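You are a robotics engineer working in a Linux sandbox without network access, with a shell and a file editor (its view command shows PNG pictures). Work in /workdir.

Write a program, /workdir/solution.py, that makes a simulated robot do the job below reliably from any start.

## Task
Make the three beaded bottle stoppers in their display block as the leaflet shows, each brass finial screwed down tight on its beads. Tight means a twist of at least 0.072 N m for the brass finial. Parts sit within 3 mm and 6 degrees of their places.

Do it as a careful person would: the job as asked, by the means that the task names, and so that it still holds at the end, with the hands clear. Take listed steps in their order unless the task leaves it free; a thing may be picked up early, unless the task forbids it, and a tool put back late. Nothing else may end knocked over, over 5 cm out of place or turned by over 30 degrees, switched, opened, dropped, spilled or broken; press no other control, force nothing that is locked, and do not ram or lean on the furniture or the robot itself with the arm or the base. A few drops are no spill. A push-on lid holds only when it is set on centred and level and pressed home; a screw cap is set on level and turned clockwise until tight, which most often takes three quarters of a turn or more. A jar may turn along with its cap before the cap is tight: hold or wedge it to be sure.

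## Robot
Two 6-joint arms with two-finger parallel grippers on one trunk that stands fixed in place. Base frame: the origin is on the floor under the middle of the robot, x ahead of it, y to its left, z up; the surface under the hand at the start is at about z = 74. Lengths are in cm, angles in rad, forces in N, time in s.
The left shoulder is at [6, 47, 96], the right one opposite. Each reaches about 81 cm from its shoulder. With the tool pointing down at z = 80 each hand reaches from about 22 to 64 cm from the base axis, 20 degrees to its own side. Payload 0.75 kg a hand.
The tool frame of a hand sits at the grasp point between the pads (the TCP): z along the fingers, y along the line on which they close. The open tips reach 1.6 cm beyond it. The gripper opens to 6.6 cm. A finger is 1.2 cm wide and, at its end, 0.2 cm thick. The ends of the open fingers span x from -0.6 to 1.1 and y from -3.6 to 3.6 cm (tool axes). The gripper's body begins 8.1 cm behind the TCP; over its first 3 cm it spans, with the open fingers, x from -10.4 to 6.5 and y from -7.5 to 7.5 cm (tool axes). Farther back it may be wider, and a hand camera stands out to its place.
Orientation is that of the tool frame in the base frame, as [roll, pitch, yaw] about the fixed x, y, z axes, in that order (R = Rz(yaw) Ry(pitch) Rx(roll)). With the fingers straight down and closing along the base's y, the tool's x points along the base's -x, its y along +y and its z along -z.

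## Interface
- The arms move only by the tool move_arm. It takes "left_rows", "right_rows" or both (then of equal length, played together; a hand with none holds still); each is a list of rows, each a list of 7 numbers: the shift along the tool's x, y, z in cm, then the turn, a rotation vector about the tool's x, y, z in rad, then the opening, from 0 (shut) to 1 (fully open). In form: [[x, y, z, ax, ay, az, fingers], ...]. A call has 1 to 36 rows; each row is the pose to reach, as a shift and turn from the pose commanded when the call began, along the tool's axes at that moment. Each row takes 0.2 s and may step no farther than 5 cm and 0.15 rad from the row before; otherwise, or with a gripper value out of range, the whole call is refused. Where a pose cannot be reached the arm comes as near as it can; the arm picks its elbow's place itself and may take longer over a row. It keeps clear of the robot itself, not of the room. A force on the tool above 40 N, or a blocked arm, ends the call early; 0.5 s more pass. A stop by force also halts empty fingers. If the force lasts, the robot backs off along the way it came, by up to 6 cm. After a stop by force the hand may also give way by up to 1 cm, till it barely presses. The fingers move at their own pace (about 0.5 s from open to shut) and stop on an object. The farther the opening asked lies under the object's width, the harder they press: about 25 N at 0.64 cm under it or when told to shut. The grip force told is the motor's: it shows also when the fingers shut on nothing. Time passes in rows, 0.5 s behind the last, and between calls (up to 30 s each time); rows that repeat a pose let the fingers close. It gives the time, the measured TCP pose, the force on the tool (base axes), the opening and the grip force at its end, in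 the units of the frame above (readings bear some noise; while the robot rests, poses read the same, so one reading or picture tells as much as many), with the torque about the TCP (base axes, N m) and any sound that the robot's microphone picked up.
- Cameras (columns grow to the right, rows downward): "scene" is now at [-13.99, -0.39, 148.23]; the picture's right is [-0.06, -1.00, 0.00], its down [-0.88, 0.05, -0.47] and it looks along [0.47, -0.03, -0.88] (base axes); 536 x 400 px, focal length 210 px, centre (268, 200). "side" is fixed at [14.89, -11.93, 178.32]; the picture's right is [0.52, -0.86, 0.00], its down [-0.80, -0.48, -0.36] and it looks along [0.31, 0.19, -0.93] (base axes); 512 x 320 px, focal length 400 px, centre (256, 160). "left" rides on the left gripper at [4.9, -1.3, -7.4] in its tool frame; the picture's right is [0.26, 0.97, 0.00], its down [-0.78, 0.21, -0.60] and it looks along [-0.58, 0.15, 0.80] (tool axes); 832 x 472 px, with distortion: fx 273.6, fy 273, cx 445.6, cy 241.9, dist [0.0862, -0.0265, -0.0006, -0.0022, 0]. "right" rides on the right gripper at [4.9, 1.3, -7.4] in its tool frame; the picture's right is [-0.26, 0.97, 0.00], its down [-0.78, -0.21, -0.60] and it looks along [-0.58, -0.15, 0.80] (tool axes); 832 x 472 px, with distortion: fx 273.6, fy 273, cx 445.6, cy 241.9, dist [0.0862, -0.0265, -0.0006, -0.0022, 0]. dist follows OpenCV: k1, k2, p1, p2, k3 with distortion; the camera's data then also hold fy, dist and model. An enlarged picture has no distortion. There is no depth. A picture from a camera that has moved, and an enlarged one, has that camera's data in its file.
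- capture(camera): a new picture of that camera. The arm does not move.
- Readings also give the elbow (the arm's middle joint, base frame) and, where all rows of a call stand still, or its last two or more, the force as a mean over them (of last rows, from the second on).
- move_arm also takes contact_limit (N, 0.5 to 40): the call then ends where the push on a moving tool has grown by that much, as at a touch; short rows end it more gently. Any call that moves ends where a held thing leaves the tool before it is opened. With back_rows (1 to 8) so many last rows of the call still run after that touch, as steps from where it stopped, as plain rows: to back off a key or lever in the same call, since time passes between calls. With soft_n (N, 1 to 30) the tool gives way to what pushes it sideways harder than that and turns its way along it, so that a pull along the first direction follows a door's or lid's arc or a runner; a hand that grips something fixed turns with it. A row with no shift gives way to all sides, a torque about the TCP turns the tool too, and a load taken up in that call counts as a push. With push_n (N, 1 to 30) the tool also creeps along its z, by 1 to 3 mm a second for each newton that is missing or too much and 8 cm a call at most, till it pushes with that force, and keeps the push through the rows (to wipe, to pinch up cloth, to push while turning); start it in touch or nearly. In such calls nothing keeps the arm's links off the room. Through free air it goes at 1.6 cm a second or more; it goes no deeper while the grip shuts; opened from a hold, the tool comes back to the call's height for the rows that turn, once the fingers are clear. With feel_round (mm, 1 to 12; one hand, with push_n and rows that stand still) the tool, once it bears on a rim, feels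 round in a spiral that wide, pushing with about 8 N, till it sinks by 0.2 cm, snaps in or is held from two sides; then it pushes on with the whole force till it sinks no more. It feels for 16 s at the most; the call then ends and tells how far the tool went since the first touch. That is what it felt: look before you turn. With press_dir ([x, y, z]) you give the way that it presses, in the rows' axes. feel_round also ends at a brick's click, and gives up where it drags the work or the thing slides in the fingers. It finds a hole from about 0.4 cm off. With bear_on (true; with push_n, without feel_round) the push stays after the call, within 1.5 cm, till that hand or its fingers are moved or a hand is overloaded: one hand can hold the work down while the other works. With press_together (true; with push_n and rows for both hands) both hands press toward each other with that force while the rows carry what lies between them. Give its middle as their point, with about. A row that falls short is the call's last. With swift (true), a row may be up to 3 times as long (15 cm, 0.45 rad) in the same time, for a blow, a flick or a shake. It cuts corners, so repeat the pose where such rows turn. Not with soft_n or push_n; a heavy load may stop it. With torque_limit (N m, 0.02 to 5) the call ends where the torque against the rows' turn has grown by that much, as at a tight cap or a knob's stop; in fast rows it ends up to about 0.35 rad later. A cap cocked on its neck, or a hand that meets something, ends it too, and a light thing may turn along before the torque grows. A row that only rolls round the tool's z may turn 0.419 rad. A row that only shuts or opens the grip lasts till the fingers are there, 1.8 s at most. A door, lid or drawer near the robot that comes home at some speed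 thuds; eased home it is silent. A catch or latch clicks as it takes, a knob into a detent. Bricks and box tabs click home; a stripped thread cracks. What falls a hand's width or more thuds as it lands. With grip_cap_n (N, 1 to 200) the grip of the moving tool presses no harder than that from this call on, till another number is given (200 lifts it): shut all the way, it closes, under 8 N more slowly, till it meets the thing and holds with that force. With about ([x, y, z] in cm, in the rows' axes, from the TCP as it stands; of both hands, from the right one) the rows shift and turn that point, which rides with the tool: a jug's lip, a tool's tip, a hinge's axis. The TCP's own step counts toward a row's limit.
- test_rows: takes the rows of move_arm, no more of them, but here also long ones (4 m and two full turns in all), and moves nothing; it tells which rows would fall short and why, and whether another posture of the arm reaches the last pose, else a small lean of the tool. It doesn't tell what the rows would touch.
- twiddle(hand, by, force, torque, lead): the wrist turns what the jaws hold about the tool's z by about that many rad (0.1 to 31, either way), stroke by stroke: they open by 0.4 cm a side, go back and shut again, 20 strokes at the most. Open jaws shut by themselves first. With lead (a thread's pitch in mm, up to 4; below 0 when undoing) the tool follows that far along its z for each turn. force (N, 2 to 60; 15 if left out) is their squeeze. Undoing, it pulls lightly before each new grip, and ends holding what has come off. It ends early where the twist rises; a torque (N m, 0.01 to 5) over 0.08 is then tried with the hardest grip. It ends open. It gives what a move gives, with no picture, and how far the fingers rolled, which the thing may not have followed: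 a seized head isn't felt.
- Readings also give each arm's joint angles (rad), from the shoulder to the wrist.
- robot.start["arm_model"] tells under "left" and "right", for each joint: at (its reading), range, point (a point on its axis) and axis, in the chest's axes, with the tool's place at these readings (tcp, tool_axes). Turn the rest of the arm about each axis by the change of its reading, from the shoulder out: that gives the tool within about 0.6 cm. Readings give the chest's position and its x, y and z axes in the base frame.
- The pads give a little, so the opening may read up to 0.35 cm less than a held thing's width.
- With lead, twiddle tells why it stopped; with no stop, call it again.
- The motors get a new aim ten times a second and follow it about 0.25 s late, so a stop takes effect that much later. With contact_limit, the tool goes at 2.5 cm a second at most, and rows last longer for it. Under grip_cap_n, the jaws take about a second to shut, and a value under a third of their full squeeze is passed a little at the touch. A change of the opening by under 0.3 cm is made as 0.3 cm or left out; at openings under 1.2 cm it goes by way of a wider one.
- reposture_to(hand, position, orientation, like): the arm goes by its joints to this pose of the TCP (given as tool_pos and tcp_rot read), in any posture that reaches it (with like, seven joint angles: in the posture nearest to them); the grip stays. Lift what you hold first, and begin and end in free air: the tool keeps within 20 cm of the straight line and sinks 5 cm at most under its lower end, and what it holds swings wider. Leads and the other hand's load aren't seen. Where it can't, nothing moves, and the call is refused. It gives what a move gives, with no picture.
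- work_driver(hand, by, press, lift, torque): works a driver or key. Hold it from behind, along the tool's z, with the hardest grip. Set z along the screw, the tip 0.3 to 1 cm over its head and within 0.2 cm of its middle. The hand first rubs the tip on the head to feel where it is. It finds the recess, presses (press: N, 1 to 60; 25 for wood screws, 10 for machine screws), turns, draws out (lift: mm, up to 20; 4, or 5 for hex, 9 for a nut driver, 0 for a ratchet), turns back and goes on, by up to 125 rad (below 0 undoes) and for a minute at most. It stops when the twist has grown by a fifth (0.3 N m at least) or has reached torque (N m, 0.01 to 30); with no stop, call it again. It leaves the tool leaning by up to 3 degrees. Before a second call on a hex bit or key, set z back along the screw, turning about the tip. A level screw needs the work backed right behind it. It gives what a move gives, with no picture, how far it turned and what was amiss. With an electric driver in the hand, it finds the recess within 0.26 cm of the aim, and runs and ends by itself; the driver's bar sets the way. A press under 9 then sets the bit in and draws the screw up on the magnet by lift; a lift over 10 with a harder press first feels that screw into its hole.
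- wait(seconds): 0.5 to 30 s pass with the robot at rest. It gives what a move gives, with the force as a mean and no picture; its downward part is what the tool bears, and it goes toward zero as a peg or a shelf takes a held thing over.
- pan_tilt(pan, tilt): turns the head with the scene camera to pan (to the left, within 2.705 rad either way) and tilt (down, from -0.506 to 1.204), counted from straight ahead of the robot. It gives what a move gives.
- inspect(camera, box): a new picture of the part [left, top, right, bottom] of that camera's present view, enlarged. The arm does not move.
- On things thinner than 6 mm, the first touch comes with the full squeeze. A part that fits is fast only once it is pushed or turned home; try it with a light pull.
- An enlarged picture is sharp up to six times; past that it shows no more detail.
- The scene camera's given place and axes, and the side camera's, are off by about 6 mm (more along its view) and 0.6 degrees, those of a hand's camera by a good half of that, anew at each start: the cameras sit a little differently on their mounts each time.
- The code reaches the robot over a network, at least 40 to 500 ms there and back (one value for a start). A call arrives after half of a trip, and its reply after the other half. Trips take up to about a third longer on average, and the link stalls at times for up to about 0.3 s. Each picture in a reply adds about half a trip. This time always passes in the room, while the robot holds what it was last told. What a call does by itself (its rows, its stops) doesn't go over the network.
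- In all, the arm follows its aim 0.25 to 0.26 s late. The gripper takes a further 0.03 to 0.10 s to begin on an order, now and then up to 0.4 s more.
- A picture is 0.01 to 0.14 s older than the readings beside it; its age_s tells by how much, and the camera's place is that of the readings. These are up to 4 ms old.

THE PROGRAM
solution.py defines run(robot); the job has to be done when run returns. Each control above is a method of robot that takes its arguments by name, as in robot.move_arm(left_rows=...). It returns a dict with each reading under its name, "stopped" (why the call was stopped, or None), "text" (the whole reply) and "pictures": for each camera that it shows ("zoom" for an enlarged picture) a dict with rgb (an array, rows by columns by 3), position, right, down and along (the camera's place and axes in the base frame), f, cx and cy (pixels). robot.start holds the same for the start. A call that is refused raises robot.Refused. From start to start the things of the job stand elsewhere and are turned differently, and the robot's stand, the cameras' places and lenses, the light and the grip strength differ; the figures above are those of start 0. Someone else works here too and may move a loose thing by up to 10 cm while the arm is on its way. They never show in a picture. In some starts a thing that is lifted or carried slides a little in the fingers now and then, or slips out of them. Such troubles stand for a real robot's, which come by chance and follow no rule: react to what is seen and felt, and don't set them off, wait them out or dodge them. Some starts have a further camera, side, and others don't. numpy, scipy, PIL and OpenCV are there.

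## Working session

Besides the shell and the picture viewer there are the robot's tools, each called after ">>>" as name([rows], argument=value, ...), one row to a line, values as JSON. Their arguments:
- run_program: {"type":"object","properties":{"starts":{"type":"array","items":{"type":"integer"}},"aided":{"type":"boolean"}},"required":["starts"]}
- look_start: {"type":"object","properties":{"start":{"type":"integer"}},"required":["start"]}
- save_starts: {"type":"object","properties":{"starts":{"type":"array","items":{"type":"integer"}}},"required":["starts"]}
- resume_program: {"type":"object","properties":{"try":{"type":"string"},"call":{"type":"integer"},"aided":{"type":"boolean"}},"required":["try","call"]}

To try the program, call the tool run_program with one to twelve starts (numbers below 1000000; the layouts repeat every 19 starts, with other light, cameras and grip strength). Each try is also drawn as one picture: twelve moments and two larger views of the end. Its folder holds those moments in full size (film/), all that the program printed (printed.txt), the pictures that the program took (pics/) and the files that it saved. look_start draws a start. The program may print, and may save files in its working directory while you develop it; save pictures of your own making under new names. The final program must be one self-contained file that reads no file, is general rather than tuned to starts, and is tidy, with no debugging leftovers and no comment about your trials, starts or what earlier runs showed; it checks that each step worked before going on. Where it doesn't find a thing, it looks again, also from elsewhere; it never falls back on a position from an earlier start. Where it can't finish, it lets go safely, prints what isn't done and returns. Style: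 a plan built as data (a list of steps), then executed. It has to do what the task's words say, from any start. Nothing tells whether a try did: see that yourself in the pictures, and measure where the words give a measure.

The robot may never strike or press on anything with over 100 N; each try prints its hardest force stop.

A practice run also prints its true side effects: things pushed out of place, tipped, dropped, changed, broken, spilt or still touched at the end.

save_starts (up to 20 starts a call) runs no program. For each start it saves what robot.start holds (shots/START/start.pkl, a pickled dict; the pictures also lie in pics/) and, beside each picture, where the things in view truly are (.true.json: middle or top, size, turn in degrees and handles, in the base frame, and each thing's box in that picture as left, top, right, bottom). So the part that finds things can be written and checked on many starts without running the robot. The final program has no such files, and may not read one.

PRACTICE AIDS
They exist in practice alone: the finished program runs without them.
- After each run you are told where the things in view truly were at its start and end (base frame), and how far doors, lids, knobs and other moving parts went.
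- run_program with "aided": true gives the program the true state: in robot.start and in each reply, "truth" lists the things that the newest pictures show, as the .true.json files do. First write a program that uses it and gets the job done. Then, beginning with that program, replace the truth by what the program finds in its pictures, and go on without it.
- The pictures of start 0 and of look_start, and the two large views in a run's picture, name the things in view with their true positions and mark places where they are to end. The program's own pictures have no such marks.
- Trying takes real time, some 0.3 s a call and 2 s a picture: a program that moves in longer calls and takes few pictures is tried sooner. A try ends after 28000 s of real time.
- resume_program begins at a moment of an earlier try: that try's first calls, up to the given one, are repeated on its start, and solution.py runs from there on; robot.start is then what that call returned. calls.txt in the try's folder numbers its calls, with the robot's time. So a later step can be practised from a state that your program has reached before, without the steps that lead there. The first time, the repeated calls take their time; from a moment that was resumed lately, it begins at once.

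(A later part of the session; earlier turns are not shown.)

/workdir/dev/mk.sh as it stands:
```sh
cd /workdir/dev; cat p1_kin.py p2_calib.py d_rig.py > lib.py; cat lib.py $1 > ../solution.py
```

```bash
cd /workdir/src; cat i_skills.py j_plan.py spy.py x3.py mk.sh
```

```text
# ------------------------------------------------------------ looking around

# Places of the left hand (x, y, z, heading, lean), mirrored for the right one.
SURVEY = [(30, 36, 92, -15, -20), (32, 42, 96, -5, -25), (42, 54, 92, 20, -25), (48, 50, 94, 45, -25),
          (49, 48, 95, 30, 15), (44, 49, 97, -50, -25), (57, 28, 96, -95, 15), (53, 17, 96, -100, 15),
          (38, 26, 96, -75, 10), (46, 20, 92, -60, 40), (40, 10, 94, -50, 30), (42, 4, 97, -45, 20),
          (36, 0, 95, -20, 60), (44, 14, 99, -30, 50), (44, 26, 100, -15, 25), (28, 22, 90, 10, 25),
          (34, 12, 102, 25, 5), (30, 4, 92, -10, 15), (26, 10, 96, -55, -10), (32, 18, 98, -20, 0)]


class Scout:
    """Finds the things with the hands' cameras, and again when they are not where they were."""

    def __init__(self, cell):
        self.cell = cell

    def stations(self, vary):
        """The survey's places as arms and joint angles, a little varied if so asked."""
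        found = []
        for arm, place in itertools.product(self.cell.arms, SURVEY):
            with suppress(Trouble):
                found.append((arm, self.cell.station(arm, *(place + vary * np.random.uniform(-1, 1, 5) * [2, 3, 2, 10, 5]))))
        return found

    def tour(self, stations):
        """Pictures from those of the stations that are clear."""
        cell, views = self.cell, []
        for arm, goal in stations:
            if cell.obstacles(arm, parked=True).gaps(arm.balls(goal, FULL_OPEN)).min() > 1.5:
                with suppress(Trouble):
                    cell.travel(arm, goal, FULL_OPEN)
                    views.append(arm.look())
        if len(views) < 2:
            raise Trouble("the arms can't get about to look")
        return views

    def survey(self, vary):
        """Calibrate the arms and find everything. Gives the leaflet's beads for each hole."""
        cell, views = self.cell, self.tour(self.stations(vary))
        points, _ = calibrate(views, {arm.hand: arm.kinematics for arm in cell.arms})
        for arm in cell.arms:
            arm.target = arm.joints
        block = find_block(views)
        board = find_board(views, block.p[2] + BLOCK.bottom)
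        table = Pose(board.p + BOARD.bottom * UP)
        cell.leaflet = find_leaflet(views, points, block, table.p[2])
        cell.block, cell.board, cell.table, cell.fixtures = block, board, table, []
        find_parts(cell, views)
        cell.fixtures = [(REST, part.pose) for part in cell.parts if part.shape is STEM and part.pose is not None]
        return read_leaflet(views, cell.leaflet, cell.parts)

    def search(self, part):
        """Look for a part near the place where it was last seen, and then everywhere."""
        def distance(station):
            camera = station[0].camera_at(station[1])
            return norm(camera.p - part.last_seen) * (1.5 - unit(part.last_seen - camera.p) @ camera.axis)

        if part.last_seen is not None:
            stations = self.stations(False)
            limit = sorted(map(distance, stations))[6]
            find_parts(self.cell, self.tour([station for station in stations if distance(station) < limit]))
        if part.pose is None:
            self.recount()
        if part.pose is None:
            raise Trouble(f"the {part} is nowhere to be seen")

    def recount(self):
        """Find the block, with what stands in it, and all loose parts anew."""
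        cell, views = self.cell, self.tour(self.stations(True))
        block = find_block(views)
        shifted = norm(block.place(HOLES) - cell.block.place(HOLES)).max() > 0.5
        for part in cell.parts:
            if part.hole is None:
                part.lose()
            elif shifted:
                part.pose = block @ cell.block.inverse() @ part.pose
        cell.block = block if shifted else cell.block
        find_parts(cell, views)

    def examine(self, arm, part):
        """Take a close look at a loose part. If it turns out to be another of its colour, the two are swapped."""
        cell, place, span = self.cell, part.pose.p, part.shape.radius + 0.8
        view = arm.look(part.pose.place(corners_of((-2.2, 2.2), (-2.2, 2.2), (-span, span))))
        looker, ground = Looker([view], place, span, cell.screens([part])), cell.ground(place)
        fits = []
        for other in cell.parts:
            if other is part and part.shape is STEM:
                fits.append((*recognise(looker, STEM, [part.pose], 0.4, 1), part))
            elif other is part or (other.colour == part.colour and other.shape is not part.shape and other.hole is None):
                guesses = [other.shape.standing(place, axes, ground) for axes in other.shape.attitudes]
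                score, pose = recognise(looker, other.shape, guesses, 0.3, 4)
                fits.append((score - 0.12 * (other is not part), pose, other))
        score, pose, seen = max(fits, key=lambda fit: fit[0])
        note("examine", part, [(round(f[0], 2), str(f[2])) for f in fits], pose.p, pose.p - place, pose.axis)  #DEV
        shot(view, [(seen.shape, pose)], f"{part} {score:.2f}", cell.screens([part]))  #DEV
        if score < 0.3:
            part.lose()
            raise Trouble(f"the {part} is not where it was")
        part.pose, seen.pose = seen.pose, pose
        if seen is not part:
            raise Trouble(f"that is the {seen} and not the {part}")

    def look_at(self, arms, hole, top):
        """Pictures of what stands in a hole, up to that point."""
        ends = np.array([self.cell.block.place(HOLES[hole]), top])
        return [arm.look((ends[:, None] + corners_of(*[(-1.8, 1.8)] * 3)).reshape(-1, 3)) for arm in arms]

    def compare(self, views, hole, shape, guess, modes):
        """Fit a part in the pictures, after laying each of them onto what stands in the hole already.

        Gives the fit of that base in the first picture, and the part's.
        """
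        cell, stack = self.cell, [part for part in self.cell.stack(hole) if part.shape.seat < shape.seat]
        foot, mouth = cell.block.place(HOLES[hole]), cell.mouth(hole, shape)
        screens = [thing for thing in cell.screens(cell.stack(hole)) if stack or thing[0] is not BLOCK] + views[0].screens
        if stack:
            base = [(COLLAR, stack[0].pose), (ROD, stack[0].pose)] + [(part.shape, part.pose) for part in stack[1:]]
            pivot, play, radius = stack[0].pose.place(STEM.bottom * UP), spread([0.02, 0.02, 0.1], 0.2), 4.5
        else:
            base, pivot, play, radius = [(BLOCK, cell.block)], foot, spread([0, 0, 0.005], 0.2), 8
        fits = [Looker([view], (foot + mouth) / 2, radius, screens + [(shape, guess)]).fit(base, pivot, play) for view in views]
        if max(fit.score for fit in fits) < 0.25:
            raise Astray(f"the {base[0][0].name} is not where it was")
        marks = [fit.motion.place(mouth) for fit in fits]
        note("   base", [(round(fit.score, 2), mark - mouth) for fit, mark in zip(fits, marks)])  #DEV
        for view, mark in zip(views, marks):
            view.pose = view.pose.shifted(marks[0] - mark)
        placed = [(body, fits[0].motion @ pose) for body, pose in base]
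        fit = Looker(views, guess.p, shape.radius + 0.8, screens + placed).fit([(shape, guess)], guess.p, modes)
        note("   part", round(fit.score, 2), guess.gap_to(fit.motion @ guess) * np.repeat([57.3, 1], 3))  #DEV
        for view, base_fit in zip(views, fits): shot(view, placed + [(shape, fit.motion @ guess)], f"{base_fit.score:.2f} {fit.score:.2f}", screens)  #DEV
        return fits[0], fit

    def read_turn(self, view, hole):
        """How far collar and cube have turned clockwise together since they were last seen."""
        stack, changes = self.cell.stack(hole), []
        for part, shape, period in ((stack[0], COLLAR, np.pi / 3), (stack[1], CUBE, np.pi / 2)):
            middle, fits = part.pose.place(shape.bodies[0].middle), []
            looker = Looker([view], middle, 2.5, self.cell.screens([part]))
            for turn in np.arange(4) * period / 4:
                guess = Pose(part.pose.p, about(2, turn))
                fit = looker.fit([(shape, guess)], middle, spread([0, 0, 0.12], 0.15))
                fits.append((fit.score, heading_of((fit.motion @ guess).R[:, 0])))
            score, heading = max(fits)
            changes.append((heading_of(part.pose.R[:, 0]) - heading, period))
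            part.pose = Pose(part.pose.p, about(2, heading))
            note("   turn", shape.name, [(round(s, 2), round(h / DEG)) for s, h in fits])  #DEV
        turns = np.arange(-20, 160) * DEG
        return turns[sum(wrap(turns - change, period) ** 2 for change, period in changes).argmin()]


# ------------------------------------------------------------------ handling

class Fitter:
    """Picks parts up, lays them down, and puts them into the holes and onto the rods."""

    def __init__(self, cell, scout):
        self.cell, self.scout, self.held, self.widths = cell, scout, None, {}

    def plan(self, part, hole, whim, begun=()):
        way = Planner(self.cell, part, hole, whim).best(begun)[1]
        if way is None:
            raise Trouble(f"there is no way to move the {part}")
        note("way", part, show(way))  #DEV
        return way

    def carry(self, part, hole, whim):
        """Bring a part to its seat in a hole or, without one, to a free spot."""
        for _ in range(5):
            put = self.pick(part, hole, whim)
            if put.final and hole is not None:
                return self.insert(part, hole, put)
            self.lay_down(part, put)
            if put.final:
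                return None
        raise Trouble(f"the {part} won't lie as it should")

    def pick(self, part, hole, whim):
        """Go to the part, look at it and lift it. Gives the reach with which to put it."""
        way = self.plan(part, hole, whim)
        for _ in range(3):
            self.cell.travel(way[0].arm, way[0].joints[1], way[0].opening(part.shape))
            self.scout.examine(way[0].arm, part)
            way = self.plan(part, hole, whim)
            if way[0].is_near():
                break
        else:
            raise Trouble(f"no grip on the {part} holds up to a closer look")
        pick, arm = way[0], way[0].arm
        arm.width = pick.opening(part.shape)
        arm.line(pick.tool.shifted(-2.5 * pick.tool.axis), pick.tool)
        arm.settle(pick.tool)
        arm.grip(0)
        note("gripped", part, arm.opening, arm.pose.local(part.pose.p), pick.grip.p)  #DEV
        part.lose()
        self.held, arm.load = (part, pick), (part.shape, pick.grip)
        self.check_grip(arm, part)
        arm.line(pick.tool.raised(pick.lift))
        self.check_grip(arm, part)
        self.widths[part.shape] = arm.opening
        return way[1]

    def check_grip(self, arm, part):
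        if not 0.72 * part.shape.width < arm.opening < part.shape.width + 0.3:
            raise Trouble(f"the {part} is not in the {arm.hand} hand")

    def let_go(self, arm, part, pose, opening):
        arm.grip(opening)
        part.pose, self.held, arm.load = pose, None, None
        tool = arm.kinematics.tool(arm.target)
        arm.line(tool.shifted(-STAND_OFF * tool.axis))

    def lay_down(self, part, put):
        arm = put.arm
        self.cell.travel(arm, put.joints[2])
        arm.line(put.tool.raised(0.6))
        arm.line(put.tool, pace=0.3, free=False)
        self.check_grip(arm, part)
        self.let_go(arm, part, self.cell.laid(part.shape, put.part), put.opening(part.shape))

    def empty_hand(self):
        """Lay down what is still held after a trouble, or note where it was lost."""
        if self.held is None:
            return
        (part, pick), arm = self.held, self.held[1].arm
        place = (arm.pose @ arm.load[1]).p
        if arm.opening < 0.8:
            part.last_seen, self.held, arm.load = place, None, None
            return
        over_block = self.cell.ground(place) > self.cell.board.p[2] + 1
        clear = self.cell.mouth(1, part.shape)[2] + HOVER - part.shape.bottom if over_block else self.cell.board.p[2] + LIFT
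        arm.line(arm.pose.raised(max(clear - place[2], 0)))
        self.lay_down(part, self.plan(part, None, 0.3, [pick])[1])

    def holding_at(self, arm, point):
        """The tool pose that holds its part upright, with the part's bottom at that point."""
        shape, grip = arm.load
        axes = (arm.pose @ grip).R
        return Pose(point - shape.bottom * UP, swing(axes[:, 2], UP) @ axes) @ grip.inverse()

    def sight(self, arm, part, hole):
        """See how the part lies in the hand. Gives the place of the hole's mouth or of the rod's tip."""
        shape, held = part.shape, arm.pose @ arm.load[1]
        views = self.scout.look_at([arm, self.cell.other(arm)], hole, held.place(shape.top * UP))
        base, fit = self.scout.compare(views, hole, shape, held, spread([0.03, 0.08, 0.03], [0.25, 0.15, 0.25], arm.pose.R))
        if fit.score < 0.25:
            raise Trouble(f"the {part} does not lie in the hand as it should")
        arm.load = shape, arm.pose.inverse() @ fit.motion @ held
        return base.motion.place(self.cell.mouth(hole, shape))

    def line_up(self, arm, part, hole):
        """Hover until the pictures show the part upright over its mouth, which is given."""
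        for _ in range(4):
            mouth = self.sight(arm, part, hole)
            goal = self.holding_at(arm, mouth + HOVER * UP)
            gap = arm.pose.gap_to(goal)
            if norm(gap[:3]) < 0.12 and norm(gap[3:5]) < 0.9:
                return mouth
            arm.line(goal)
        raise Trouble(f"the {part} won't come into line")

    def insert(self, part, hole, put):
        """Lower the part into the hole or onto the rod. Where it stands up on the rim, lift it and aim again."""
        cell, arm, shape = self.cell, put.arm, part.shape
        by_corners = shape is STEM and arm.opening > 2.72
        arm.load = shape, put.grip @ Pose(np.zeros(3), about(2, by_corners * np.pi / 6))
        cell.travel(arm, put.joints[2])
        for attempt in range(5):
            self.check_grip(arm, part)
            mouth = self.line_up(arm, part, hole) + 0.12 * (attempt > 1) * level(2.1 * attempt)
            above = self.holding_at(arm, mouth + 0.35 * UP)
            arm.line(above, pace=0.5)
            arm.settle(above, arm.load[1].place(shape.bottom * UP))
            check("above", arm, part, hole, arm.pose.gap_to(above)[3:])  #DEV
            if self.start_thread(arm, part, hole, mouth) if shape is FINIAL else self.slide_on(arm, part, hole, mouth):
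                axes = rested(shape, arm.pose @ arm.load[1], 0.5).R
                part.hole, height = hole, release_of(shape) * (shape is FINIAL)
                self.let_go(arm, part, Pose(cell.seat(shape, hole), axes).raised(height), put.opening(shape))
                return self.confirm(arm, part)
            arm.line(self.holding_at(arm, mouth + HOVER * UP))
        raise Trouble(f"the {part} won't go down")
< truncated lines 284-363 >
...ef __init__(self, cell, scout, widths):
        self.cell, self.scout, self.widths, self.swing = cell, scout, widths, None

    def come_to(self, hole):
        """Bring the open hand with the widest swing to the finial."""
        cell, pose, swings = self.cell, self.cell.stack(hole)[-1].pose, []
        for arm, lean in itertools.product(cell.arms, np.array([30, 40, 50]) * DEG):
            tool = hand_at(FINIAL, pose, aim(heading_of(pose.p - arm.kinematics.shoulder), lean))
            swing = Swing(cell, arm, tool, pose.p, hole)
            swings.append(((swing.first - swing.last) * (2 - lean), swing))
        width, swing = max(swings, key=lambda found: found[0])
        note("swings", [(s.arm.hand, round(s.first / DEG), round(s.last / DEG)) for _, s in swings], swing.arm.hand, swing.tool.axis)  #DEV
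        if width < 0.8:
            raise Trouble("no hand can turn the finial")
        self.swing, tool = swing, swing.tool
        cell.travel(swing.arm, swing.arm.solve(tool.shifted(-STAND_OFF * tool.axis), EASY_JOINTS), FINIAL.width + JAW_PLAY)
        self.watch(hole, [swing.arm, cell.other(swing.arm)])
        swing.go(0.0)

    def watch(self, hole, arms):
        """Aim the swing at the finial. Gives the gap under it, and how far the stem has turned along."""
        swing, finial = self.swing, self.cell.stack(hole)[-1]
        views = self.scout.look_at(arms, hole, finial.pose.p)
        followed = self.scout.read_turn(views[0], hole)
        base, fit = self.scout.compare(views, hole, FINIAL, finial.pose, spread(0, [0.15, 0.15, 0.25]))
        if fit.score < 0.25:
            finial.hole = None
            finial.lose()
            raise Trouble("the finial has come off")
        seen, seat = fit.motion.place(finial.pose.p), self.cell.seat(FINIAL, hole)
        gap = (base.motion.inverse().place(seen) - seat)[2]
        finial.pose = Pose(seat).raised(np.clip(gap, 0, release_of(FINIAL)))
        swing.tool, swing.centre = swing.tool.shifted(seen - swing.centre), seen
        check("watch", swing.arm, finial, hole, "gap %.2f followed %.0f" % (gap, followed / DEG), seen - seat)  #DEV
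        return gap, followed

    def take_hold(self):
        """Shut the jaws on the finial's knurl. The opening tells if they are on the barrel below or on the dome."""
        swing, arm = self.swing, self.swing.arm
        for _ in range(4):
            arm.settle(swing.pose(swing.angle))
            arm.grip(0)
            excess = arm.opening - self.widths[FINIAL]
            note("   hold", arm.opening, round(excess, 2))  #DEV
            if abs(excess) < 0.09:
                return
            arm.grip(FINIAL.width + JAW_PLAY)
            swing.tool = swing.tool.raised(0.15 * np.sign(excess))
        raise Trouble("the jaws find no hold on the finial")

    def stroke(self, angle, wedge=np.zeros(3)):
        """Turn the finial clockwise by that angle, pushing it aside by the wedge, and swing back open."""
        swing = self.swing
        self.take_hold()
        if wedge.any():
            swing.go(swing.angle, wedge, free=False)
        swing.go(swing.angle - angle, wedge, free=False)
        if wedge.any():
            swing.go(swing.angle, free=False)
        swing.arm.grip(FINIAL.width + JAW_PLAY)
        swing.go(swing.angle + angle)

    def run_down(self, hole):
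        """Turn until the finial bears on the beads and takes the stem along."""
        self.come_to(hole)
        swing, turned = self.swing, 0.0
        swing.go(swing.first)
        self.watch(hole, [swing.arm])
        while turned < 10 * 2 * np.pi:
            self.stroke(swing.first - swing.last)
            turned += swing.first - swing.last
            gap, followed = self.watch(hole, [swing.arm])
            if gap < 0.15 and followed > 0.5 * (swing.first - swing.last):
                return
        raise Trouble("the finial does not come down")

    def tighten(self, hole):
        pass

    def leave(self):
        arm = self.swing.arm
        self.swing.go(0.0)
        tool = arm.kinematics.tool(arm.target)
        arm.line(tool.shifted(-STAND_OFF * tool.axis))


# ------------------------------------------------------------------ the plan

HOLE_NAMES = ("left", "middle", "right")
BEADS = {CUBE: ("teal", "purple", "pink"), ROUND: ("white", "yellow", "blue"), BARREL: ("pink", "teal", "white")}


@dataclass
class Step:
    """An action of the job, with the hole that it serves and the parts that it may use."""
    action: str
    hole: int = None
    parts: tuple = ()

    def __str__(self):
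        words = [self.action.replace("_", " ")] + [f"the {part}" for part in self.parts[:1]]
        return " ".join(words + ([] if self.hole is None else [f"({HOLE_NAMES[self.hole]} stopper)"]))


def make_plan(parts, design):
    """The middle stopper comes first, as the outer ones would stand in its way."""
    stems, finials = ([part for part in parts if part.shape is shape] for shape in (STEM, FINIAL))
    plan = [Step("make_room")]
    for hole in (1, 0, 2):
        plan.append(Step("put_on", hole, tuple(stems)))
        plan += [Step("put_on", hole, (bead,)) for bead in design[hole]]
        plan += [Step("put_on", hole, tuple(finials)), Step("screw_down", hole)]
    return plan + [Step("stand_clear")]


class Job:
    """The actions of the plan, and what to do when one of them goes wrong."""

    def __init__(self, robot):
        parts = [Part(shape, colour) for shape, colours in BEADS.items() for colour in colours]
        parts += [Part(shape, colour) for shape, colour in 3 * [(STEM, "steel"), (FINIAL, "brass")]]
        self.cell = Cell(robot, parts)
        self.scout = Scout(self.cell)
        self.fitter = Fitter(self.cell, self.scout)
        self.turner = Turner(self.cell, self.scout, self.fitter.widths)
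        self.design = None

    def do(self, step, attempts=6):
        """Whether the step got done."""
        for attempt in range(attempts):
            try:
                getattr(self, step.action)(step, attempt)
                return True
            except Trouble as trouble:
                print(f"{step}: {trouble}")
                note("TROUBLE", step, trouble)  #DEV
                self.recover(trouble)
        return False

    def recover(self, trouble):
        """Get the hands empty and clear of the work."""
        for action in (self.fitter.empty_hand, self.cell.draw_back) + isinstance(trouble, Astray) * (self.scout.recount,):
            with suppress(Trouble):
                action()

    def look_round(self, step, attempt):
        for arm in self.cell.arms:
            arm.reposture(arm.joints)
        self.design = self.scout.survey(attempt > 0)

    def make_room(self, step, attempt):
        """Move the parts to free spots that the stoppers would cut off."""
        stoppers = [(shape, Pose(self.cell.seat(shape, hole))) for shape in (STEM, CUBE, ROUND, BARREL, FINIAL) for hole in range(3)]
        for part in self.cell.parts:
            if part.pose is None:
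                self.scout.search(part)
            if not Planner(self.cell, part, None, extra=stoppers).can_pick():
                self.fitter.carry(part, None, 0.3 * attempt)

    def put_on(self, step, attempt):
        """Put on whichever of the step's parts is easiest to bring there."""
        loose = [part for part in step.parts if part.hole is None]
        if all(part.pose is None for part in loose):
            self.scout.search(loose[0])
        loose = [part for part in loose if part.pose is not None]
        part = min(loose, key=lambda part: len(loose) > 1 and Planner(self.cell, part, step.hole).best()[0])
        self.fitter.carry(part, step.hole, 0.3 * attempt)

    def screw_down(self, step, attempt):
        self.turner.run_down(step.hole)
        self.turner.tighten(step.hole)
        self.turner.leave()

    def stand_clear(self, step, attempt):
        for arm in self.cell.arms:
            self.cell.park(arm)


def run(robot):
    job = Job(robot)
    if not job.do(Step("look_round"), attempts=3):
        print("Not done: no stopper is made, as the things could not be found.")
        return
    undone = []
    for step in make_plan(job.cell.parts, job.design):
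        given_up = step.hole is not None and any(other.hole == step.hole for other in undone)
        if given_up or not job.do(step):
            undone.append(step)
    for step in undone:
        print(f"Not done: {step}.")


# ================= development wrapper
import pickle as _pk, time as _tm, traceback as _tb, os as _os, builtins as _bi
np.set_printoptions(precision=2, suppress=True, linewidth=200, legacy='1.25')
_LOG = open('log.txt', 'a', buffering=1)
def note(*a):
    _bi.print('%4d %6.1f' % (SPY.n, SPY.last['clock']), *a, file=_LOG)
def show(way): return ' '.join('%s%s(%d,%d)%s'%(r.arm.hand[0].upper() if i%2==0 else '>','' if i%2==0 or r.final else '@%.0f,%.0f'%tuple(r.part.p[:2]),round(np.degrees(heading_of(r.tool.R[:,1])-np.pi/2)+540)%360-180,round(np.degrees(r.lean)),'snug'*r.snug) for i,r in enumerate(way))
def shot(view, things, text, screens=()):
    img = view.rgb.copy()
    try:
        for u in outline(things, view, view.screens + list(screens), 300)[1]:
            cv2.circle(img, (int(round(u[0] * 16)), int(round(u[1] * 16))), 14, (255, 0, 0), -1, cv2.LINE_AA, 4)
    except Exception as e: text += str(e)
    cv2.putText(img, f'{view.call} {text}', (4, 18), 0, .6, (255, 255, 0), 1, cv2.LINE_AA)
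    _os.makedirs('shots', exist_ok=True); cv2.imwrite('shots/%04d.jpg' % view.call, img[..., ::-1])
def check(tag, arm, part, hole, *a):
    T = SPY.last.get('truth') or []; out = ''
    if T:
        p = JOB.cell.block.place(HOLES[hole]); mine = part.pose.p if part.pose is not None else (arm.pose @ arm.load[1]).p
        def near(name, at): return min([t for t in T if name in t['name']], key=lambda t: norm(np.array(t['centre']) - at), default=None)
        t, s = near(part.shape.name, mine), near('stem', p + 2 * UP)
        if t: out += ' | true %s yaw %s tilt %s' % (t['centre'], t['yaw'], t['tilt'])
        if s and s is not t: out += ' stem %s yaw %s tilt %s' % (s['centre'], s['yaw'], s['tilt'])
    note('  ', tag, *a, out)
class Spy:
    def __init__(s, robot, n=0):
        s.robot, s.start, s.Refused, s.log, s.events, s.n, s.last = robot, robot.start, robot.Refused, [], [], n, robot.start
        s.offset = n; s.log.append(('start', {}, s.strip(robot.start)))
    def strip(s, r):
        r = dict(r); r['pictures'] = {c: {k: v for k, v in p.items() if k != 'rgb'} for c, p in r.get('pictures', {}).items()}
        return r
    def __getattr__(s, name):
        if name.startswith('__'): raise AttributeError(name)
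        def f(**k):
            r = getattr(s.robot, name)(**k); s.n += 1
            s.log.append((name, k, s.strip(r))); s.last = {**s.last, **r}
            if r.get('stopped'): note('   !! stopped: %s' % r['stopped'])
            x = [l for l in r['text'].split('\n') if any(w in l for w in ('sound', 'hear', 'thud', 'crack', 'click', 'short'))]
            if x: note('   !!', x)
            return r
        return f
    def save(s):
        _pk.dump(dict(log=s.log, events=s.events, offset=s.offset), open('spy.pkl', 'wb'))
_look = Arm.look
def look(self, points=None):
    v = _look(self, points); v.call = SPY.n
    SPY.events.append(('view', SPY.n, self.hand, v.joints, self.kinematics.errors.copy(), self.opening, TAG[0]))
    return v
Arm.look = look
TAG = ['survey']
def _names(): return {id(v): k for k, v in globals().items() if isinstance(v, Shape) or (isinstance(v, type) and v.__module__ == Pose.__module__)}
class _P(_pk.Pickler):
    def persistent_id(s, o):
        if isinstance(o, Spy): return 'SPY'
        if isinstance(o, Shape) and o in FINGERS: return 'FINGERS[%d]' % FINGERS.index(o)
        return s.names.get(id(o))
class _U(_pk.Unpickler):
    def persistent_load(s, k): return eval(k, globals())
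def checkpoint(state, name):
    _os.makedirs('ck', exist_ok=True)
    with open('ck/%s.pkl' % name, 'wb') as f:
        p = _P(f); p.names = _names(); p.dump((SPY.n, state))
RESUME, STOP, EXPERIMENT = None, None, None
def run(robot):
    global SPY, JOB
    SPY = robot = Spy(robot); t0 = _tm.process_time()
    try:
        if RESUME:
            SPY.n, (job, plan, first, undone) = _U(open(RESUME, 'rb')).load(); JOB = job; SPY.offset = SPY.n
            if EXPERIMENT: return EXPERIMENT(job)
        else:
            JOB = job = Job(robot)
            if not job.do(Step("look_round"), attempts=3): return print('no survey')
            plan, first, undone = make_plan(job.cell.parts, job.design), 0, []
            note('design', [[str(p) for p in h] for h in job.design], 'block', job.cell.block.p)
            for p in job.cell.parts: note('  ', p, None if p.pose is None else (p.pose.p, p.pose.axis))
        for k in range(first, STOP or len(plan)):
            step = plan[k]; TAG[0] = str(step); note('==== STEP', k, step, 'cpu %.0f' % (_tm.process_time() - t0)); checkpoint((job, plan, k, undone), '%02d' % k)
            given_up = step.hole is not None and any(other.hole == step.hole for other in undone)
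            if given_up or not job.do(step): undone.append(step)
        note('==== END'); checkpoint((job, plan, k + 1, undone), '%02d' % (k + 1))
        for step in undone: print(f"Not done: {step}.")
    except BaseException:
        note(_tb.format_exc()); print(_tb.format_exc()[-600:])
    finally:
        SPY.save()
RESUME = '/workdir/runs/023_start42/ck/07.pkl'
class Meter:
    def __init__(s, job, hole): s.job, s.hole, s.rel, s.tot, s.sy, s.stot = job, hole, None, 0, None, 0
    def __call__(s, *tag):
        p = s.job.cell.block.place(HOLES[s.hole]); T = SPY.last['truth']; arm = s.job.turner.swing.arm
        f, st = (min([t for t in T if n in t['name']], key=lambda t: norm(np.array(t['centre']) - p)) for n in ('finial', 'stem'))
        rel = f['yaw'] - st['yaw']
        if s.rel is not None: s.tot -= wrap(rel - s.rel, 360); s.stot -= wrap(st['yaw'] - s.sy, 360)
        s.rel, s.sy = rel, st['yaw']
        note('M', *tag, 'net', s.tot, 'stem', s.stot, 'tilt', st['tilt'], f['centre'], 'open', arm.opening, arm.reading('finger_force'), 'F', arm.reading('force'), 'Tz', arm.reading('wrist_torque')[2])
def wstroke(t, m, angle, wedge, tag):
    sw = t.swing; sw.go(angle / 2); t.take_hold(); sw.go(sw.angle, wedge, free=False)
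    sw.go(0.0, wedge, free=False); m('  mid', tag)
    sw.go(-angle / 2, wedge, free=False); m('end', tag)
    sw.go(sw.angle, free=False); sw.arm.grip(FINIAL.width + JAW_PLAY)
def EXPERIMENT(job):
    t = job.turner; t.come_to(1); m = Meter(job, 1); m('start')
    for w in (.3, .3, .5, .5, .5, .7, .7, .7, .7, .9, .9, .9, 1.1, 1.1, 1.1, 1.3, 1.3, 1.3):
        wstroke(t, m, 60 * DEG, w * EY, w)
    t.watch(1, [t.swing.arm, job.cell.other(t.swing.arm)])
cd /workdir/src; cat a_base.py b_calib.py c_shapes.py d_fit.py e_room.py f_cell.py $(ls g_*.py h_*.py i_*.py j_*.py 2>/dev/null) "$@" > ../solution.py
```

```bash
cd /workdir/src; sed -n 255,345p i_skills.py
```

```text
        for _ in range(4):
            mouth = self.sight(arm, part, hole)
            goal = self.holding_at(arm, mouth + HOVER * UP)
            gap = arm.pose.gap_to(goal)
            if norm(gap[:3]) < 0.12 and norm(gap[3:5]) < 0.9:
                return mouth
            arm.line(goal)
        raise Trouble(f"the {part} won't come into line")

    def insert(self, part, hole, put):
        """Lower the part into the hole or onto the rod. Where it stands up on the rim, lift it and aim again."""
        cell, arm, shape = self.cell, put.arm, part.shape
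        by_corners = shape is STEM and arm.opening > 2.72
        arm.load = shape, put.grip @ Pose(np.zeros(3), about(2, by_corners * np.pi / 6))
        cell.travel(arm, put.joints[2])
        for attempt in range(5):
            self.check_grip(arm, part)
            mouth = self.line_up(arm, part, hole) + 0.12 * (attempt > 1) * level(2.1 * attempt)
            above = self.holding_at(arm, mouth + 0.35 * UP)
            arm.line(above, pace=0.5)
            arm.settle(above, arm.load[1].place(shape.bottom * UP))
            check("above", arm, part, hole, arm.pose.gap_to(above)[3:])  #DEV
            if self.start_thread(arm, part, hole, mouth) if shape is FINIAL else self.slide_on(arm, part, hole, mouth):
                axes = rested(shape, arm.pose @ arm.load[1], 0.5).R
                part.hole, height = hole, release_of(shape) * (shape is FINIAL)
                self.let_go(arm, part, Pose(cell.seat(shape, hole), axes).raised(height), put.opening(shape))
                return self.confirm(arm, part)
            arm.line(self.holding_at(arm, mouth + HOVER * UP))
        raise Trouble(f"the {part} won't go down")

    def lower(self, arm, point, pace):
        """Whether the held part's bottom got down to that point."""
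        goal = self.holding_at(arm, point)
        arm.line(goal, pace=pace, free=False)
        note("   lowered", arm.pose.p - goal.p, arm.reading("force"))  #DEV
        return arm.pose.p[2] < goal.p[2] + 0.4

    def slide_on(self, arm, part, hole, mouth):
        shape = part.shape
        depth = (self.cell.mouth(hole, shape) - self.cell.seat(shape, hole))[2] - shape.bottom - release_of(shape)
        return self.lower(arm, mouth - 0.9 * UP, 0.4) and self.lower(arm, mouth - depth * UP, 0.8)

    def start_thread(self, arm, part, hole, mouth):
        """Set the finial on the rod and, if it sits there truly, give it a first turn."""
        self.lower(arm, mouth - 0.4 * UP, 0.25)
        tip = self.sight(arm, part, hole)
        held = arm.pose @ arm.load[1]
        miss = held.place(FINIAL.bottom * UP) - tip
        check("set on", arm, part, hole, miss)  #DEV
        if norm(miss[:2]) > 0.2:
            return False
        swing_of = Swing(self.cell, arm, arm.kinematics.tool(arm.target), held.p, hole)
        swing_of.go(swing_of.last, free=False)
        check("turned", arm, part, hole, swing_of.last / DEG)  #DEV
        return True

    def confirm(self, arm, part):
        """See that the part has come to rest on its seat."""
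        shape, guess = part.shape, part.pose
        views = self.scout.look_at([arm, self.cell.other(arm)], part.hole, guess.place(shape.top * UP))
        base, fit = self.scout.compare(views, part.hole, shape, guess, spread([0.02, 0.02, 0.15], [0.15, 0.15, 0.25]))
        pose = base.motion.inverse() @ fit.motion @ guess
        check("confirm", arm, part, part.hole, round(fit.score, 2), pose.p - guess.p)  #DEV
        if fit.score < 0.25 or abs(pose.p[2] - guess.p[2]) > 0.4:
            part.hole = None
            part.lose()
            raise Trouble(f"the {part} is not on its seat")
        part.pose = Pose(guess.p, about(2, heading_of(pose.R[:, 0])))


# ------------------------------------------------------------------ screwing

PITCH = 0.07


class Swing:
    """A leaning hand that goes round the upright axis of a stopper, from the first angle clockwise to the last."""

    STEP = 7.5 * DEG

    def __init__(self, cell, arm, tool, centre, hole):
        self.arm, self.tool, self.centre, self.angle = arm, tool, centre, 0.0
        obstacles = cell.obstacles(arm, cell.stack(hole), parked=True)
        self.first, self.last = (self.limit(obstacles, way * self.STEP) for way in (1, -1))

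    def pose(self, angle):
        return moved(self.centre, np.r_[angle * UP, 0, 0, 0]) @ self.tool

    def limit(self, obstacles, step):
        kinematics, last = self.arm.kinematics, None
        for count in range(11):
```

```bash
cd /workdir/src; cat e_room.py f_cell.py
```

```text
# ---------------------------------------------------------------- collisions

def finger_balls():
    """Balls (x, y, z, radius) that fill the finger on the tool's +y side."""
    balls = []
    for z in (1.48, 1.1, 0.7, 0.2, -0.5, -1.4, -2.5, -3.8, -5.2, -6.8):
        share = min((1.6 - z) / 6.3, 1)
        radius = 0.1 + 1.35 * share
        balls += [(x, radius, z, radius)
                  for x in np.linspace(-0.3 - 2.9 * share + radius, 0.7 + 2.3 * share - radius, 4)]
    return np.array(balls)


FINGER_BALLS = finger_balls()
HAND_BALLS = np.array([(x, y, -9.0, 1.9) for x in (-1.2, 1.2) for y in np.linspace(-6.4, 6.4, 7)]
                      + [(x, y, z, 1.7) for x, z in ((5.2, -8.4), (3.4, -9.6)) for y in (-1.3, 1.3)]
                      + [(x, y, z, 2.5) for x, z in ((-4.5, -12.5), (-7.4, -12.0), (-9.7, -11.9)) for y in (-1.5, 1.5)]
                      + [(0, 0, z, 4.2) for z in (-13, -16.5, -20)])


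class Obstacles:
    """Things as prisms with rounded sides, and the balls of an arm that stands by."""

    def __init__(self, things, balls):
        prisms = [(pose.place(body.middle), pose.R, body.half - [body.rounding, body.rounding, 0], body.rounding,
                   shape.padding) for shape, pose in things for body in shape.bodies]
        prisms += [(ball[:3], np.eye(3), np.zeros(3), 0, ball[3] + 1.5) for ball in balls]
        self.middles, self.axes, self.halves, self.roundings, self.paddings = map(np.array, zip(*prisms))
        self.halves = np.maximum(self.halves, 0)

    def distances(self, points, which=slice(None)):
        over = abs((points - self.middles[which, None]) @ self.axes[which]) - self.halves[which, None]
        beside = (np.hypot(np.maximum(over[..., 0], 0), np.maximum(over[..., 1], 0))
                  + np.minimum(np.maximum(over[..., 0], over[..., 1]), 0) - self.roundings[which, None])
        return (np.hypot(np.maximum(beside, 0), np.maximum(over[..., 2], 0))
                + np.minimum(np.maximum(beside, over[..., 2]), 0) - self.paddings[which, None])

    def gaps(self, balls, enough=2.5):
        """The free room round each of these balls, up to enough."""
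        anchors = balls[::12, :3]
        spans = norm(balls[:, None, :3] - anchors)
        near = self.distances(anchors).min(1) < np.max(spans.min(1) + balls[:, 3]) + enough
        return np.minimum(self.distances(balls[:, :3], near).min(0, initial=np.inf) - balls[:, 3], enough)


# ---------------------------------------------------------------------- arms

class Arm:
    """An arm and its hand, driven in true joint angles."""

    STRIDE = np.array([3.0, 0.11, 0.16])

    def __init__(self, robot, hand, readings):
        self.robot, self.hand, self.readings = robot, hand, readings
        self.side = 1 if hand == "left" else -1
        self.kinematics = Kinematics(robot.start["arm_model"][hand], np.array(robot.start["chest position"]))
        self.lens = View(robot.start["pictures"][hand], hand)
        self.mount = self.told.inverse() @ self.lens.told
        self.aimed, self.target, self.width = self.told, self.joints, FULL_OPEN
        self.trim, self.load = np.zeros(6), None

    def reading(self, name):
        return self.readings[f"{self.hand}_{name}"]

    @property
    def told(self):
        return Pose(np.array(self.reading("tool_pos")), Rotation.from_euler("xyz", self.reading("tcp_rot")).as_matrix())

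    @property
    def read_joints(self):
        """The joint readings, made finer by those of the tool."""
        rough = self.kinematics.joints_of(self.reading("joint angles"))
        fine = self.kinematics.solve(self.told, rough, -1.0)
        return rough if fine is None or norm(fine - rough) > 0.2 else fine

    @property
    def joints(self):
        return self.read_joints + self.kinematics.bend(self.read_joints)

    @property
    def pose(self):
        return self.kinematics.tool(self.joints)

    @property
    def opening(self):
        return self.reading("opening")

    def call(self, name, **arguments):
        try:
            reply = getattr(self.robot, name)(**arguments)
        except self.robot.Refused as refusal:
            raise Trouble(f"{name} was refused: {refusal}") from None
        self.readings.update({key: value for key, value in reply.items() if key != "pictures"})
        return reply

    def balls(self, q, opening, load=None):
        """Balls that hold the arm at these joint angles, with a part (shape, pose in the hand) if given."""
        elbow, wrist, tool = self.kinematics.links(q)
        finger = FINGER_BALLS + [0, opening / 2, 0, 0]
        hand = [finger, finger * [1, -1, 1, 1], HAND_BALLS]
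        if load:
            hand.append(np.c_[load[1].place(load[0].balls[:, :3]), load[0].balls[:, 3]])
        hand = np.concatenate(hand)
        links = np.r_[np.linspace(wrist, elbow, 7)[1:], np.linspace(elbow, self.kinematics.shoulder, 5)[1:]]
        return np.r_[np.c_[tool.place(hand[:, :3]), hand[:, 3]], np.c_[links, np.full(len(links), 4.5)]]

    def solve(self, pose, near=None):
        q = self.kinematics.solve(pose, self.target if near is None else near, 0.0)
        if q is None:
            raise Trouble(f"the {self.hand} hand can't reach {pose.p.round(1)}")
        return q

    def sweep(self, start, end):
        """Joint angles along a straight line in the joints, a row apart."""
        dense = np.linspace(start, end, 25)
        tools = self.kinematics.tool(dense)
        turns = norm(np.diff(tools.R, axis=0).reshape(-1, 9)) / np.sqrt(2)
        steps = np.c_[norm(np.diff(tools.p, axis=0)), turns, abs(np.diff(dense, axis=0)).max(1)]
        rows = np.r_[0, np.cumsum((steps / self.STRIDE).max(1) + 1e-9)]
        marks = np.linspace(0, rows[-1], int(rows[-1]) + 2)[1:]
        return [start + (end - start) * share for share in np.interp(marks, rows, np.linspace(0, 1, 25))]

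    def trace(self, poses):
        """Joint angles that follow these poses from the present target on."""
        path = [self.target]
        for pose in poses:
            q = self.solve(pose, path[-1])
            if abs(q - path[-1]).max() > 1.2:
                raise Trouble(f"the {self.hand} wrist would flip")
            path.append(q)
        return path[1:]

    def follow(self, path, free=True):
        """Play joint angles as rows. In free air, what is left of the way teaches the trim."""
        last, aims = self.read_joints, []
        for q in path:
            q = self.kinematics.reading_for(q)
            aims.append(self.kinematics.tool(q + self.kinematics.lead(q, q - last) + self.trim))
            last = q
        self.play(aims + aims[-1:])
        self.target = path[-1]
        if free and abs(last - self.read_joints).max() < 0.1:
            self.trim = np.clip(self.trim + 0.35 * (last - self.read_joints), -0.04, 0.04)

    def play(self, aims):
        poses = [self.aimed]
        for pose in aims:
            gap = poses[-1].gap_to(pose)
            count = int(max(norm(gap[:3]) / 0.145, norm(gap[3:]) / 4.8)) + 1
            poses += [poses[-1].toward(pose, (n + 1) / count) for n in range(count)]
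        for first in range(1, len(poses), 36):
            batch = poses[first:first + 36]
            rows = [np.r_[self.aimed.local(pose.p), spin_of(self.aimed.R.T @ pose.R), self.width / FULL_OPEN].tolist()
                    for pose in batch]
            stopped = self.call("move_arm", **{f"{self.hand}_rows": rows}, **EXTRA)["stopped"]
            self.aimed = batch[-1]
            if stopped:
                self.aimed, self.target = self.told, self.joints
                raise Trouble(f"the {self.hand} arm stopped: {stopped}")

    def reposture(self, q):
        """Let the robot go to these joint angles by itself, which also sets its aim afresh."""
        reading = self.kinematics.reading_for(q)
        pose, like = self.kinematics.tool(reading), np.insert(reading * self.kinematics.signs, 2, 0)
        stopped = self.call("reposture_to", hand=self.hand, position=pose.p.tolist(), like=like.tolist(),
                            orientation=Rotation.from_matrix(pose.R).as_euler("xyz").tolist())["stopped"]
        self.aimed, self.target = (self.told, self.joints) if stopped else (pose, q)

    def line(self, *stations, pace=1.0, free=True):
        """Go straight through these poses, so many cm a row."""
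        poses = [self.kinematics.tool(self.target)]
        for station in stations:
            gap = poses[-1].gap_to(station)
            count = int(max(norm(gap[:3]) / 0.1, norm(gap[3:]) / pace)) + 1
            poses += [poses[-1].toward(station, (n + 1) / count) for n in range(count)]
        self.follow(self.trace(poses[1:]), free)

    def settle(self, pose, point=np.zeros(3), tries=3):
        """Go on until the readings put that point of the tool where the pose has it, or nearly."""
        for _ in range(tries):
            if norm((self.pose.place(point) - pose.place(point)) * [1, 1, 0.7]) < 0.11:
                return
            self.line(pose)
        if norm(self.pose.place(point) - pose.place(point)) > 0.7:
            raise Trouble(f"the {self.hand} hand does not get to its place")

    def grip(self, width):
        self.width = min(width, FULL_OPEN)
        self.play([self.aimed])

    def camera_at(self, q):
        reading = self.kinematics.reading_for(q)
        return self.kinematics.true_camera(reading, self.kinematics.tool(reading) @ self.mount)

    def look(self, points=None):
        """A picture from the hand's camera, enlarged to the given points."""
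        if points is None:
            view = View(self.call("capture", camera=self.hand)["pictures"][self.hand], self.hand)
        else:
            self.lens.pose, size = self.camera_at(self.joints), self.lens.size
            pixels = self.lens.project(points)
            half = size * np.clip(np.max(np.ptp(pixels, axis=0) / size), 1 / 6, 1) / 2
            middle = np.clip((pixels.min(0) + pixels.max(0)) / 2, half, size - half)
            box = np.rint(np.r_[middle - half, middle + half]).astype(int).tolist()
            view = View(self.call("inspect", camera=self.hand, box=box)["pictures"]["zoom"], self.hand)
        view.joints = self.read_joints
        view.pose = self.kinematics.true_camera(view.joints, view.told)
        view.fingers = fingers_of(view.pose.inverse() @ self.pose, self.opening)
        return view
EXTRA = {}  #DEV


# ---------------------------------------------------------------- work place

TRAVEL_GAP = 2.0
PARKING = (30, 44, 104, -52, 30)
EASY_JOINTS = np.array([0, 0, 1.4, 0, 1.5, 0])
TRUNK = Shape("trunk", [Body(corners_of((-20, 10), (-20, 20), (0, 160)), 999)])
UNEXPLORED = Shape("unexplored", [Body(corners_of((0, 99), (-99, 99), (0, 83)), 999)])


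@dataclass(eq=False)
class Part:
    shape: Shape
    colour: str
    pose: Pose = None
    hole: int = None
    last_seen: np.ndarray = None

    def __str__(self):
        return f"{self.colour} {self.shape.name}"

    def lose(self):
        if self.pose is not None:
            self.last_seen, self.pose = self.pose.p, None


class Cell:
    """Both arms and what is known of the table, with the ways between its things."""

    def __init__(self, robot, parts):
        readings = {key: value for key, value in robot.start.items() if key != "pictures"}
        self.arms = [Arm(robot, hand, readings) for hand in HANDS]
        self.parts, self.block, self.board, self.leaflet = parts, None, None, None
        self.fixtures = [(UNEXPLORED, Pose(np.zeros(3)))]
        self.table = Pose(np.array([60, 0, TABLE_HEIGHT]))

    def other(self, arm):
        return self.arms[arm is self.arms[0]]

    def ground(self, places):
        """Height of the surface at these places."""
        height = self.table.p[2]
        for shape, pose in ((BOARD, self.board), (BLOCK, self.block)):
            offsets = (np.asarray(places)[..., :2] - pose.p[:2]) @ pose.R[:2, :2]
            height = np.where(np.all(abs(offsets) < shape.bodies[0].half[:2] + 0.3, axis=-1), pose.p[2], height)
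        return height

    def things(self, without=()):
        known = [(TABLE, self.table), (BOARD, self.board), (BLOCK, self.block), (LEAFLET, self.leaflet)]
        known += [(part.shape, part.pose) for part in self.parts if part not in without]
        return [(shape, pose) for shape, pose in known if pose is not None] + self.fixtures

    def screens(self, without=()):
        """The things that can hide a part from a camera."""
        return [(shape, pose) for shape, pose in self.things(without) if shape not in (TABLE, BOARD, LEAFLET, REST)]

    def seat(self, shape, hole):
        return self.block.place(HOLES[hole] + shape.seat * UP)

    def stack(self, hole):
        """The parts in a hole, from the bottom up."""
        return sorted((part for part in self.parts if part.hole == hole), key=lambda part: part.shape.seat)

    def mouth(self, hole, shape):
        """Where a part meets its hole or its rod."""
        return self.block.place(HOLES[hole] + (shape is not STEM) * (STEM.seat + STEM.top) * UP)

    def laid(self, shape, pose):
        """How a part comes to rest that is let go just over the board."""
        return shape.standing(pose.p, rested(shape, pose, 0.45).R, self.board.p[2])

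    def obstacles(self, arm, without=(), parked=False, extra=()):
        """All that this arm must keep off, with the other arm where it is or where it parks."""
        other = self.other(arm)
        balls = other.balls(self.station(other, *PARKING) if parked else other.target, FULL_OPEN)
        return Obstacles(self.things(without) + [(TRUNK, Pose(np.zeros(3))), *extra], balls[4::2])

    def station(self, arm, x, y, z, heading, lean):
        """Joint angles for a place that is given for the left hand, in cm and degrees."""
        pose = Pose(np.array([x, arm.side * y, z], float), aim(arm.side * heading * DEG, lean * DEG))
        return arm.solve(pose, EASY_JOINTS)

    def route(self, arm, goal, opening):
        """The shortest of some sweeps to the goal that stay clear, directly or over higher places.

        Near an end that is in a tight place the gap may be small, but it should grow with the distance.
        """
        obstacles, kinematics = self.obstacles(arm), arm.kinematics

        def gap(q):
            return obstacles.gaps(arm.balls(q, opening, arm.load)).min()

        def exits(q):
            tool = kinematics.tool(q)
            shifts = [4 * UP, 8 * UP, 14 * UP, -2.5 * tool.axis, 5 * UP - 2.5 * tool.axis]
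            ways = [kinematics.solve(tool.shifted(shift), q) for shift in shifts]
            ways += [q - [0, angle, 0, 0, 0, 0] for angle in (0.12, 0.25, 0.45)]
            return [q] + [way for way in ways if way is not None and abs(way - q).max() < 1]

        def clear(i, j, growth):
            if (i, j, growth) not in known:
                path = np.array([stops[i]] + arm.sweep(stops[i], stops[j]))
                known[i, j, growth] = all(
                    gap(q) >= min(TRAVEL_GAP, *(free - 0.1 + growth * norm(kinematics.tool(q).p - place) for place, free in ends))
                    for q in np.r_[path[1:], (path[1:] + path[:-1]) / 2])
            return known[i, j, growth]

        ends, known = [(kinematics.tool(q).p, gap(q)) for q in (arm.target, goal)], {}
        outs, ins = exits(arm.target), exits(goal)
        stops = outs + ins + [self.station(arm, *PARKING)]
        ways = [list(dict.fromkeys([0, i, *home, j, len(outs)])) for home in ([], [len(stops) - 1])
                for i in range(len(outs)) for j in range(len(outs), len(outs) + len(ins))]
        ways = sorted(([*zip(way, way[1:])] for way in ways), key=lambda legs: sum(norm(stops[i] - stops[j]) + 0.1 for i, j in legs))
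        for growth, legs in itertools.product((0.15, 0.05, 0.0), ways):
            if all(clear(i, j, growth) for i, j in legs):
                return [q for i, j in legs for q in arm.sweep(stops[i], stops[j])]
        raise Trouble(f"no clear way for the {arm.hand} arm")

    def travel(self, arm, goal, width=None):
        """Go to the goal once the other arm is parked. The jaws take the given width on the way."""
        self.park(self.other(arm))
        self.go(arm, goal, arm.width if width is None else width)

    def go(self, arm, goal, width):
        path = self.route(arm, goal, max(arm.opening, width))
        arm.width = width
        arm.follow(path)
        if abs(arm.joints - goal).max() > 0.5:
            arm.reposture(goal)

    def park(self, arm):
        home = self.station(arm, *PARKING)
        if abs(arm.target - home).max() > 0.15:
            self.go(arm, home, FULL_OPEN)

    def draw_back(self):
        """Open the hands that are at work and draw them back along their fingers."""
        for arm in self.arms:
            if self.obstacles(arm).gaps(arm.balls(arm.joints, arm.opening)).min() < 1.0:
                arm.grip(max(arm.opening + 0.8, arm.width))
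                arm.line(arm.pose.shifted(-3.0 * arm.pose.axis))
```

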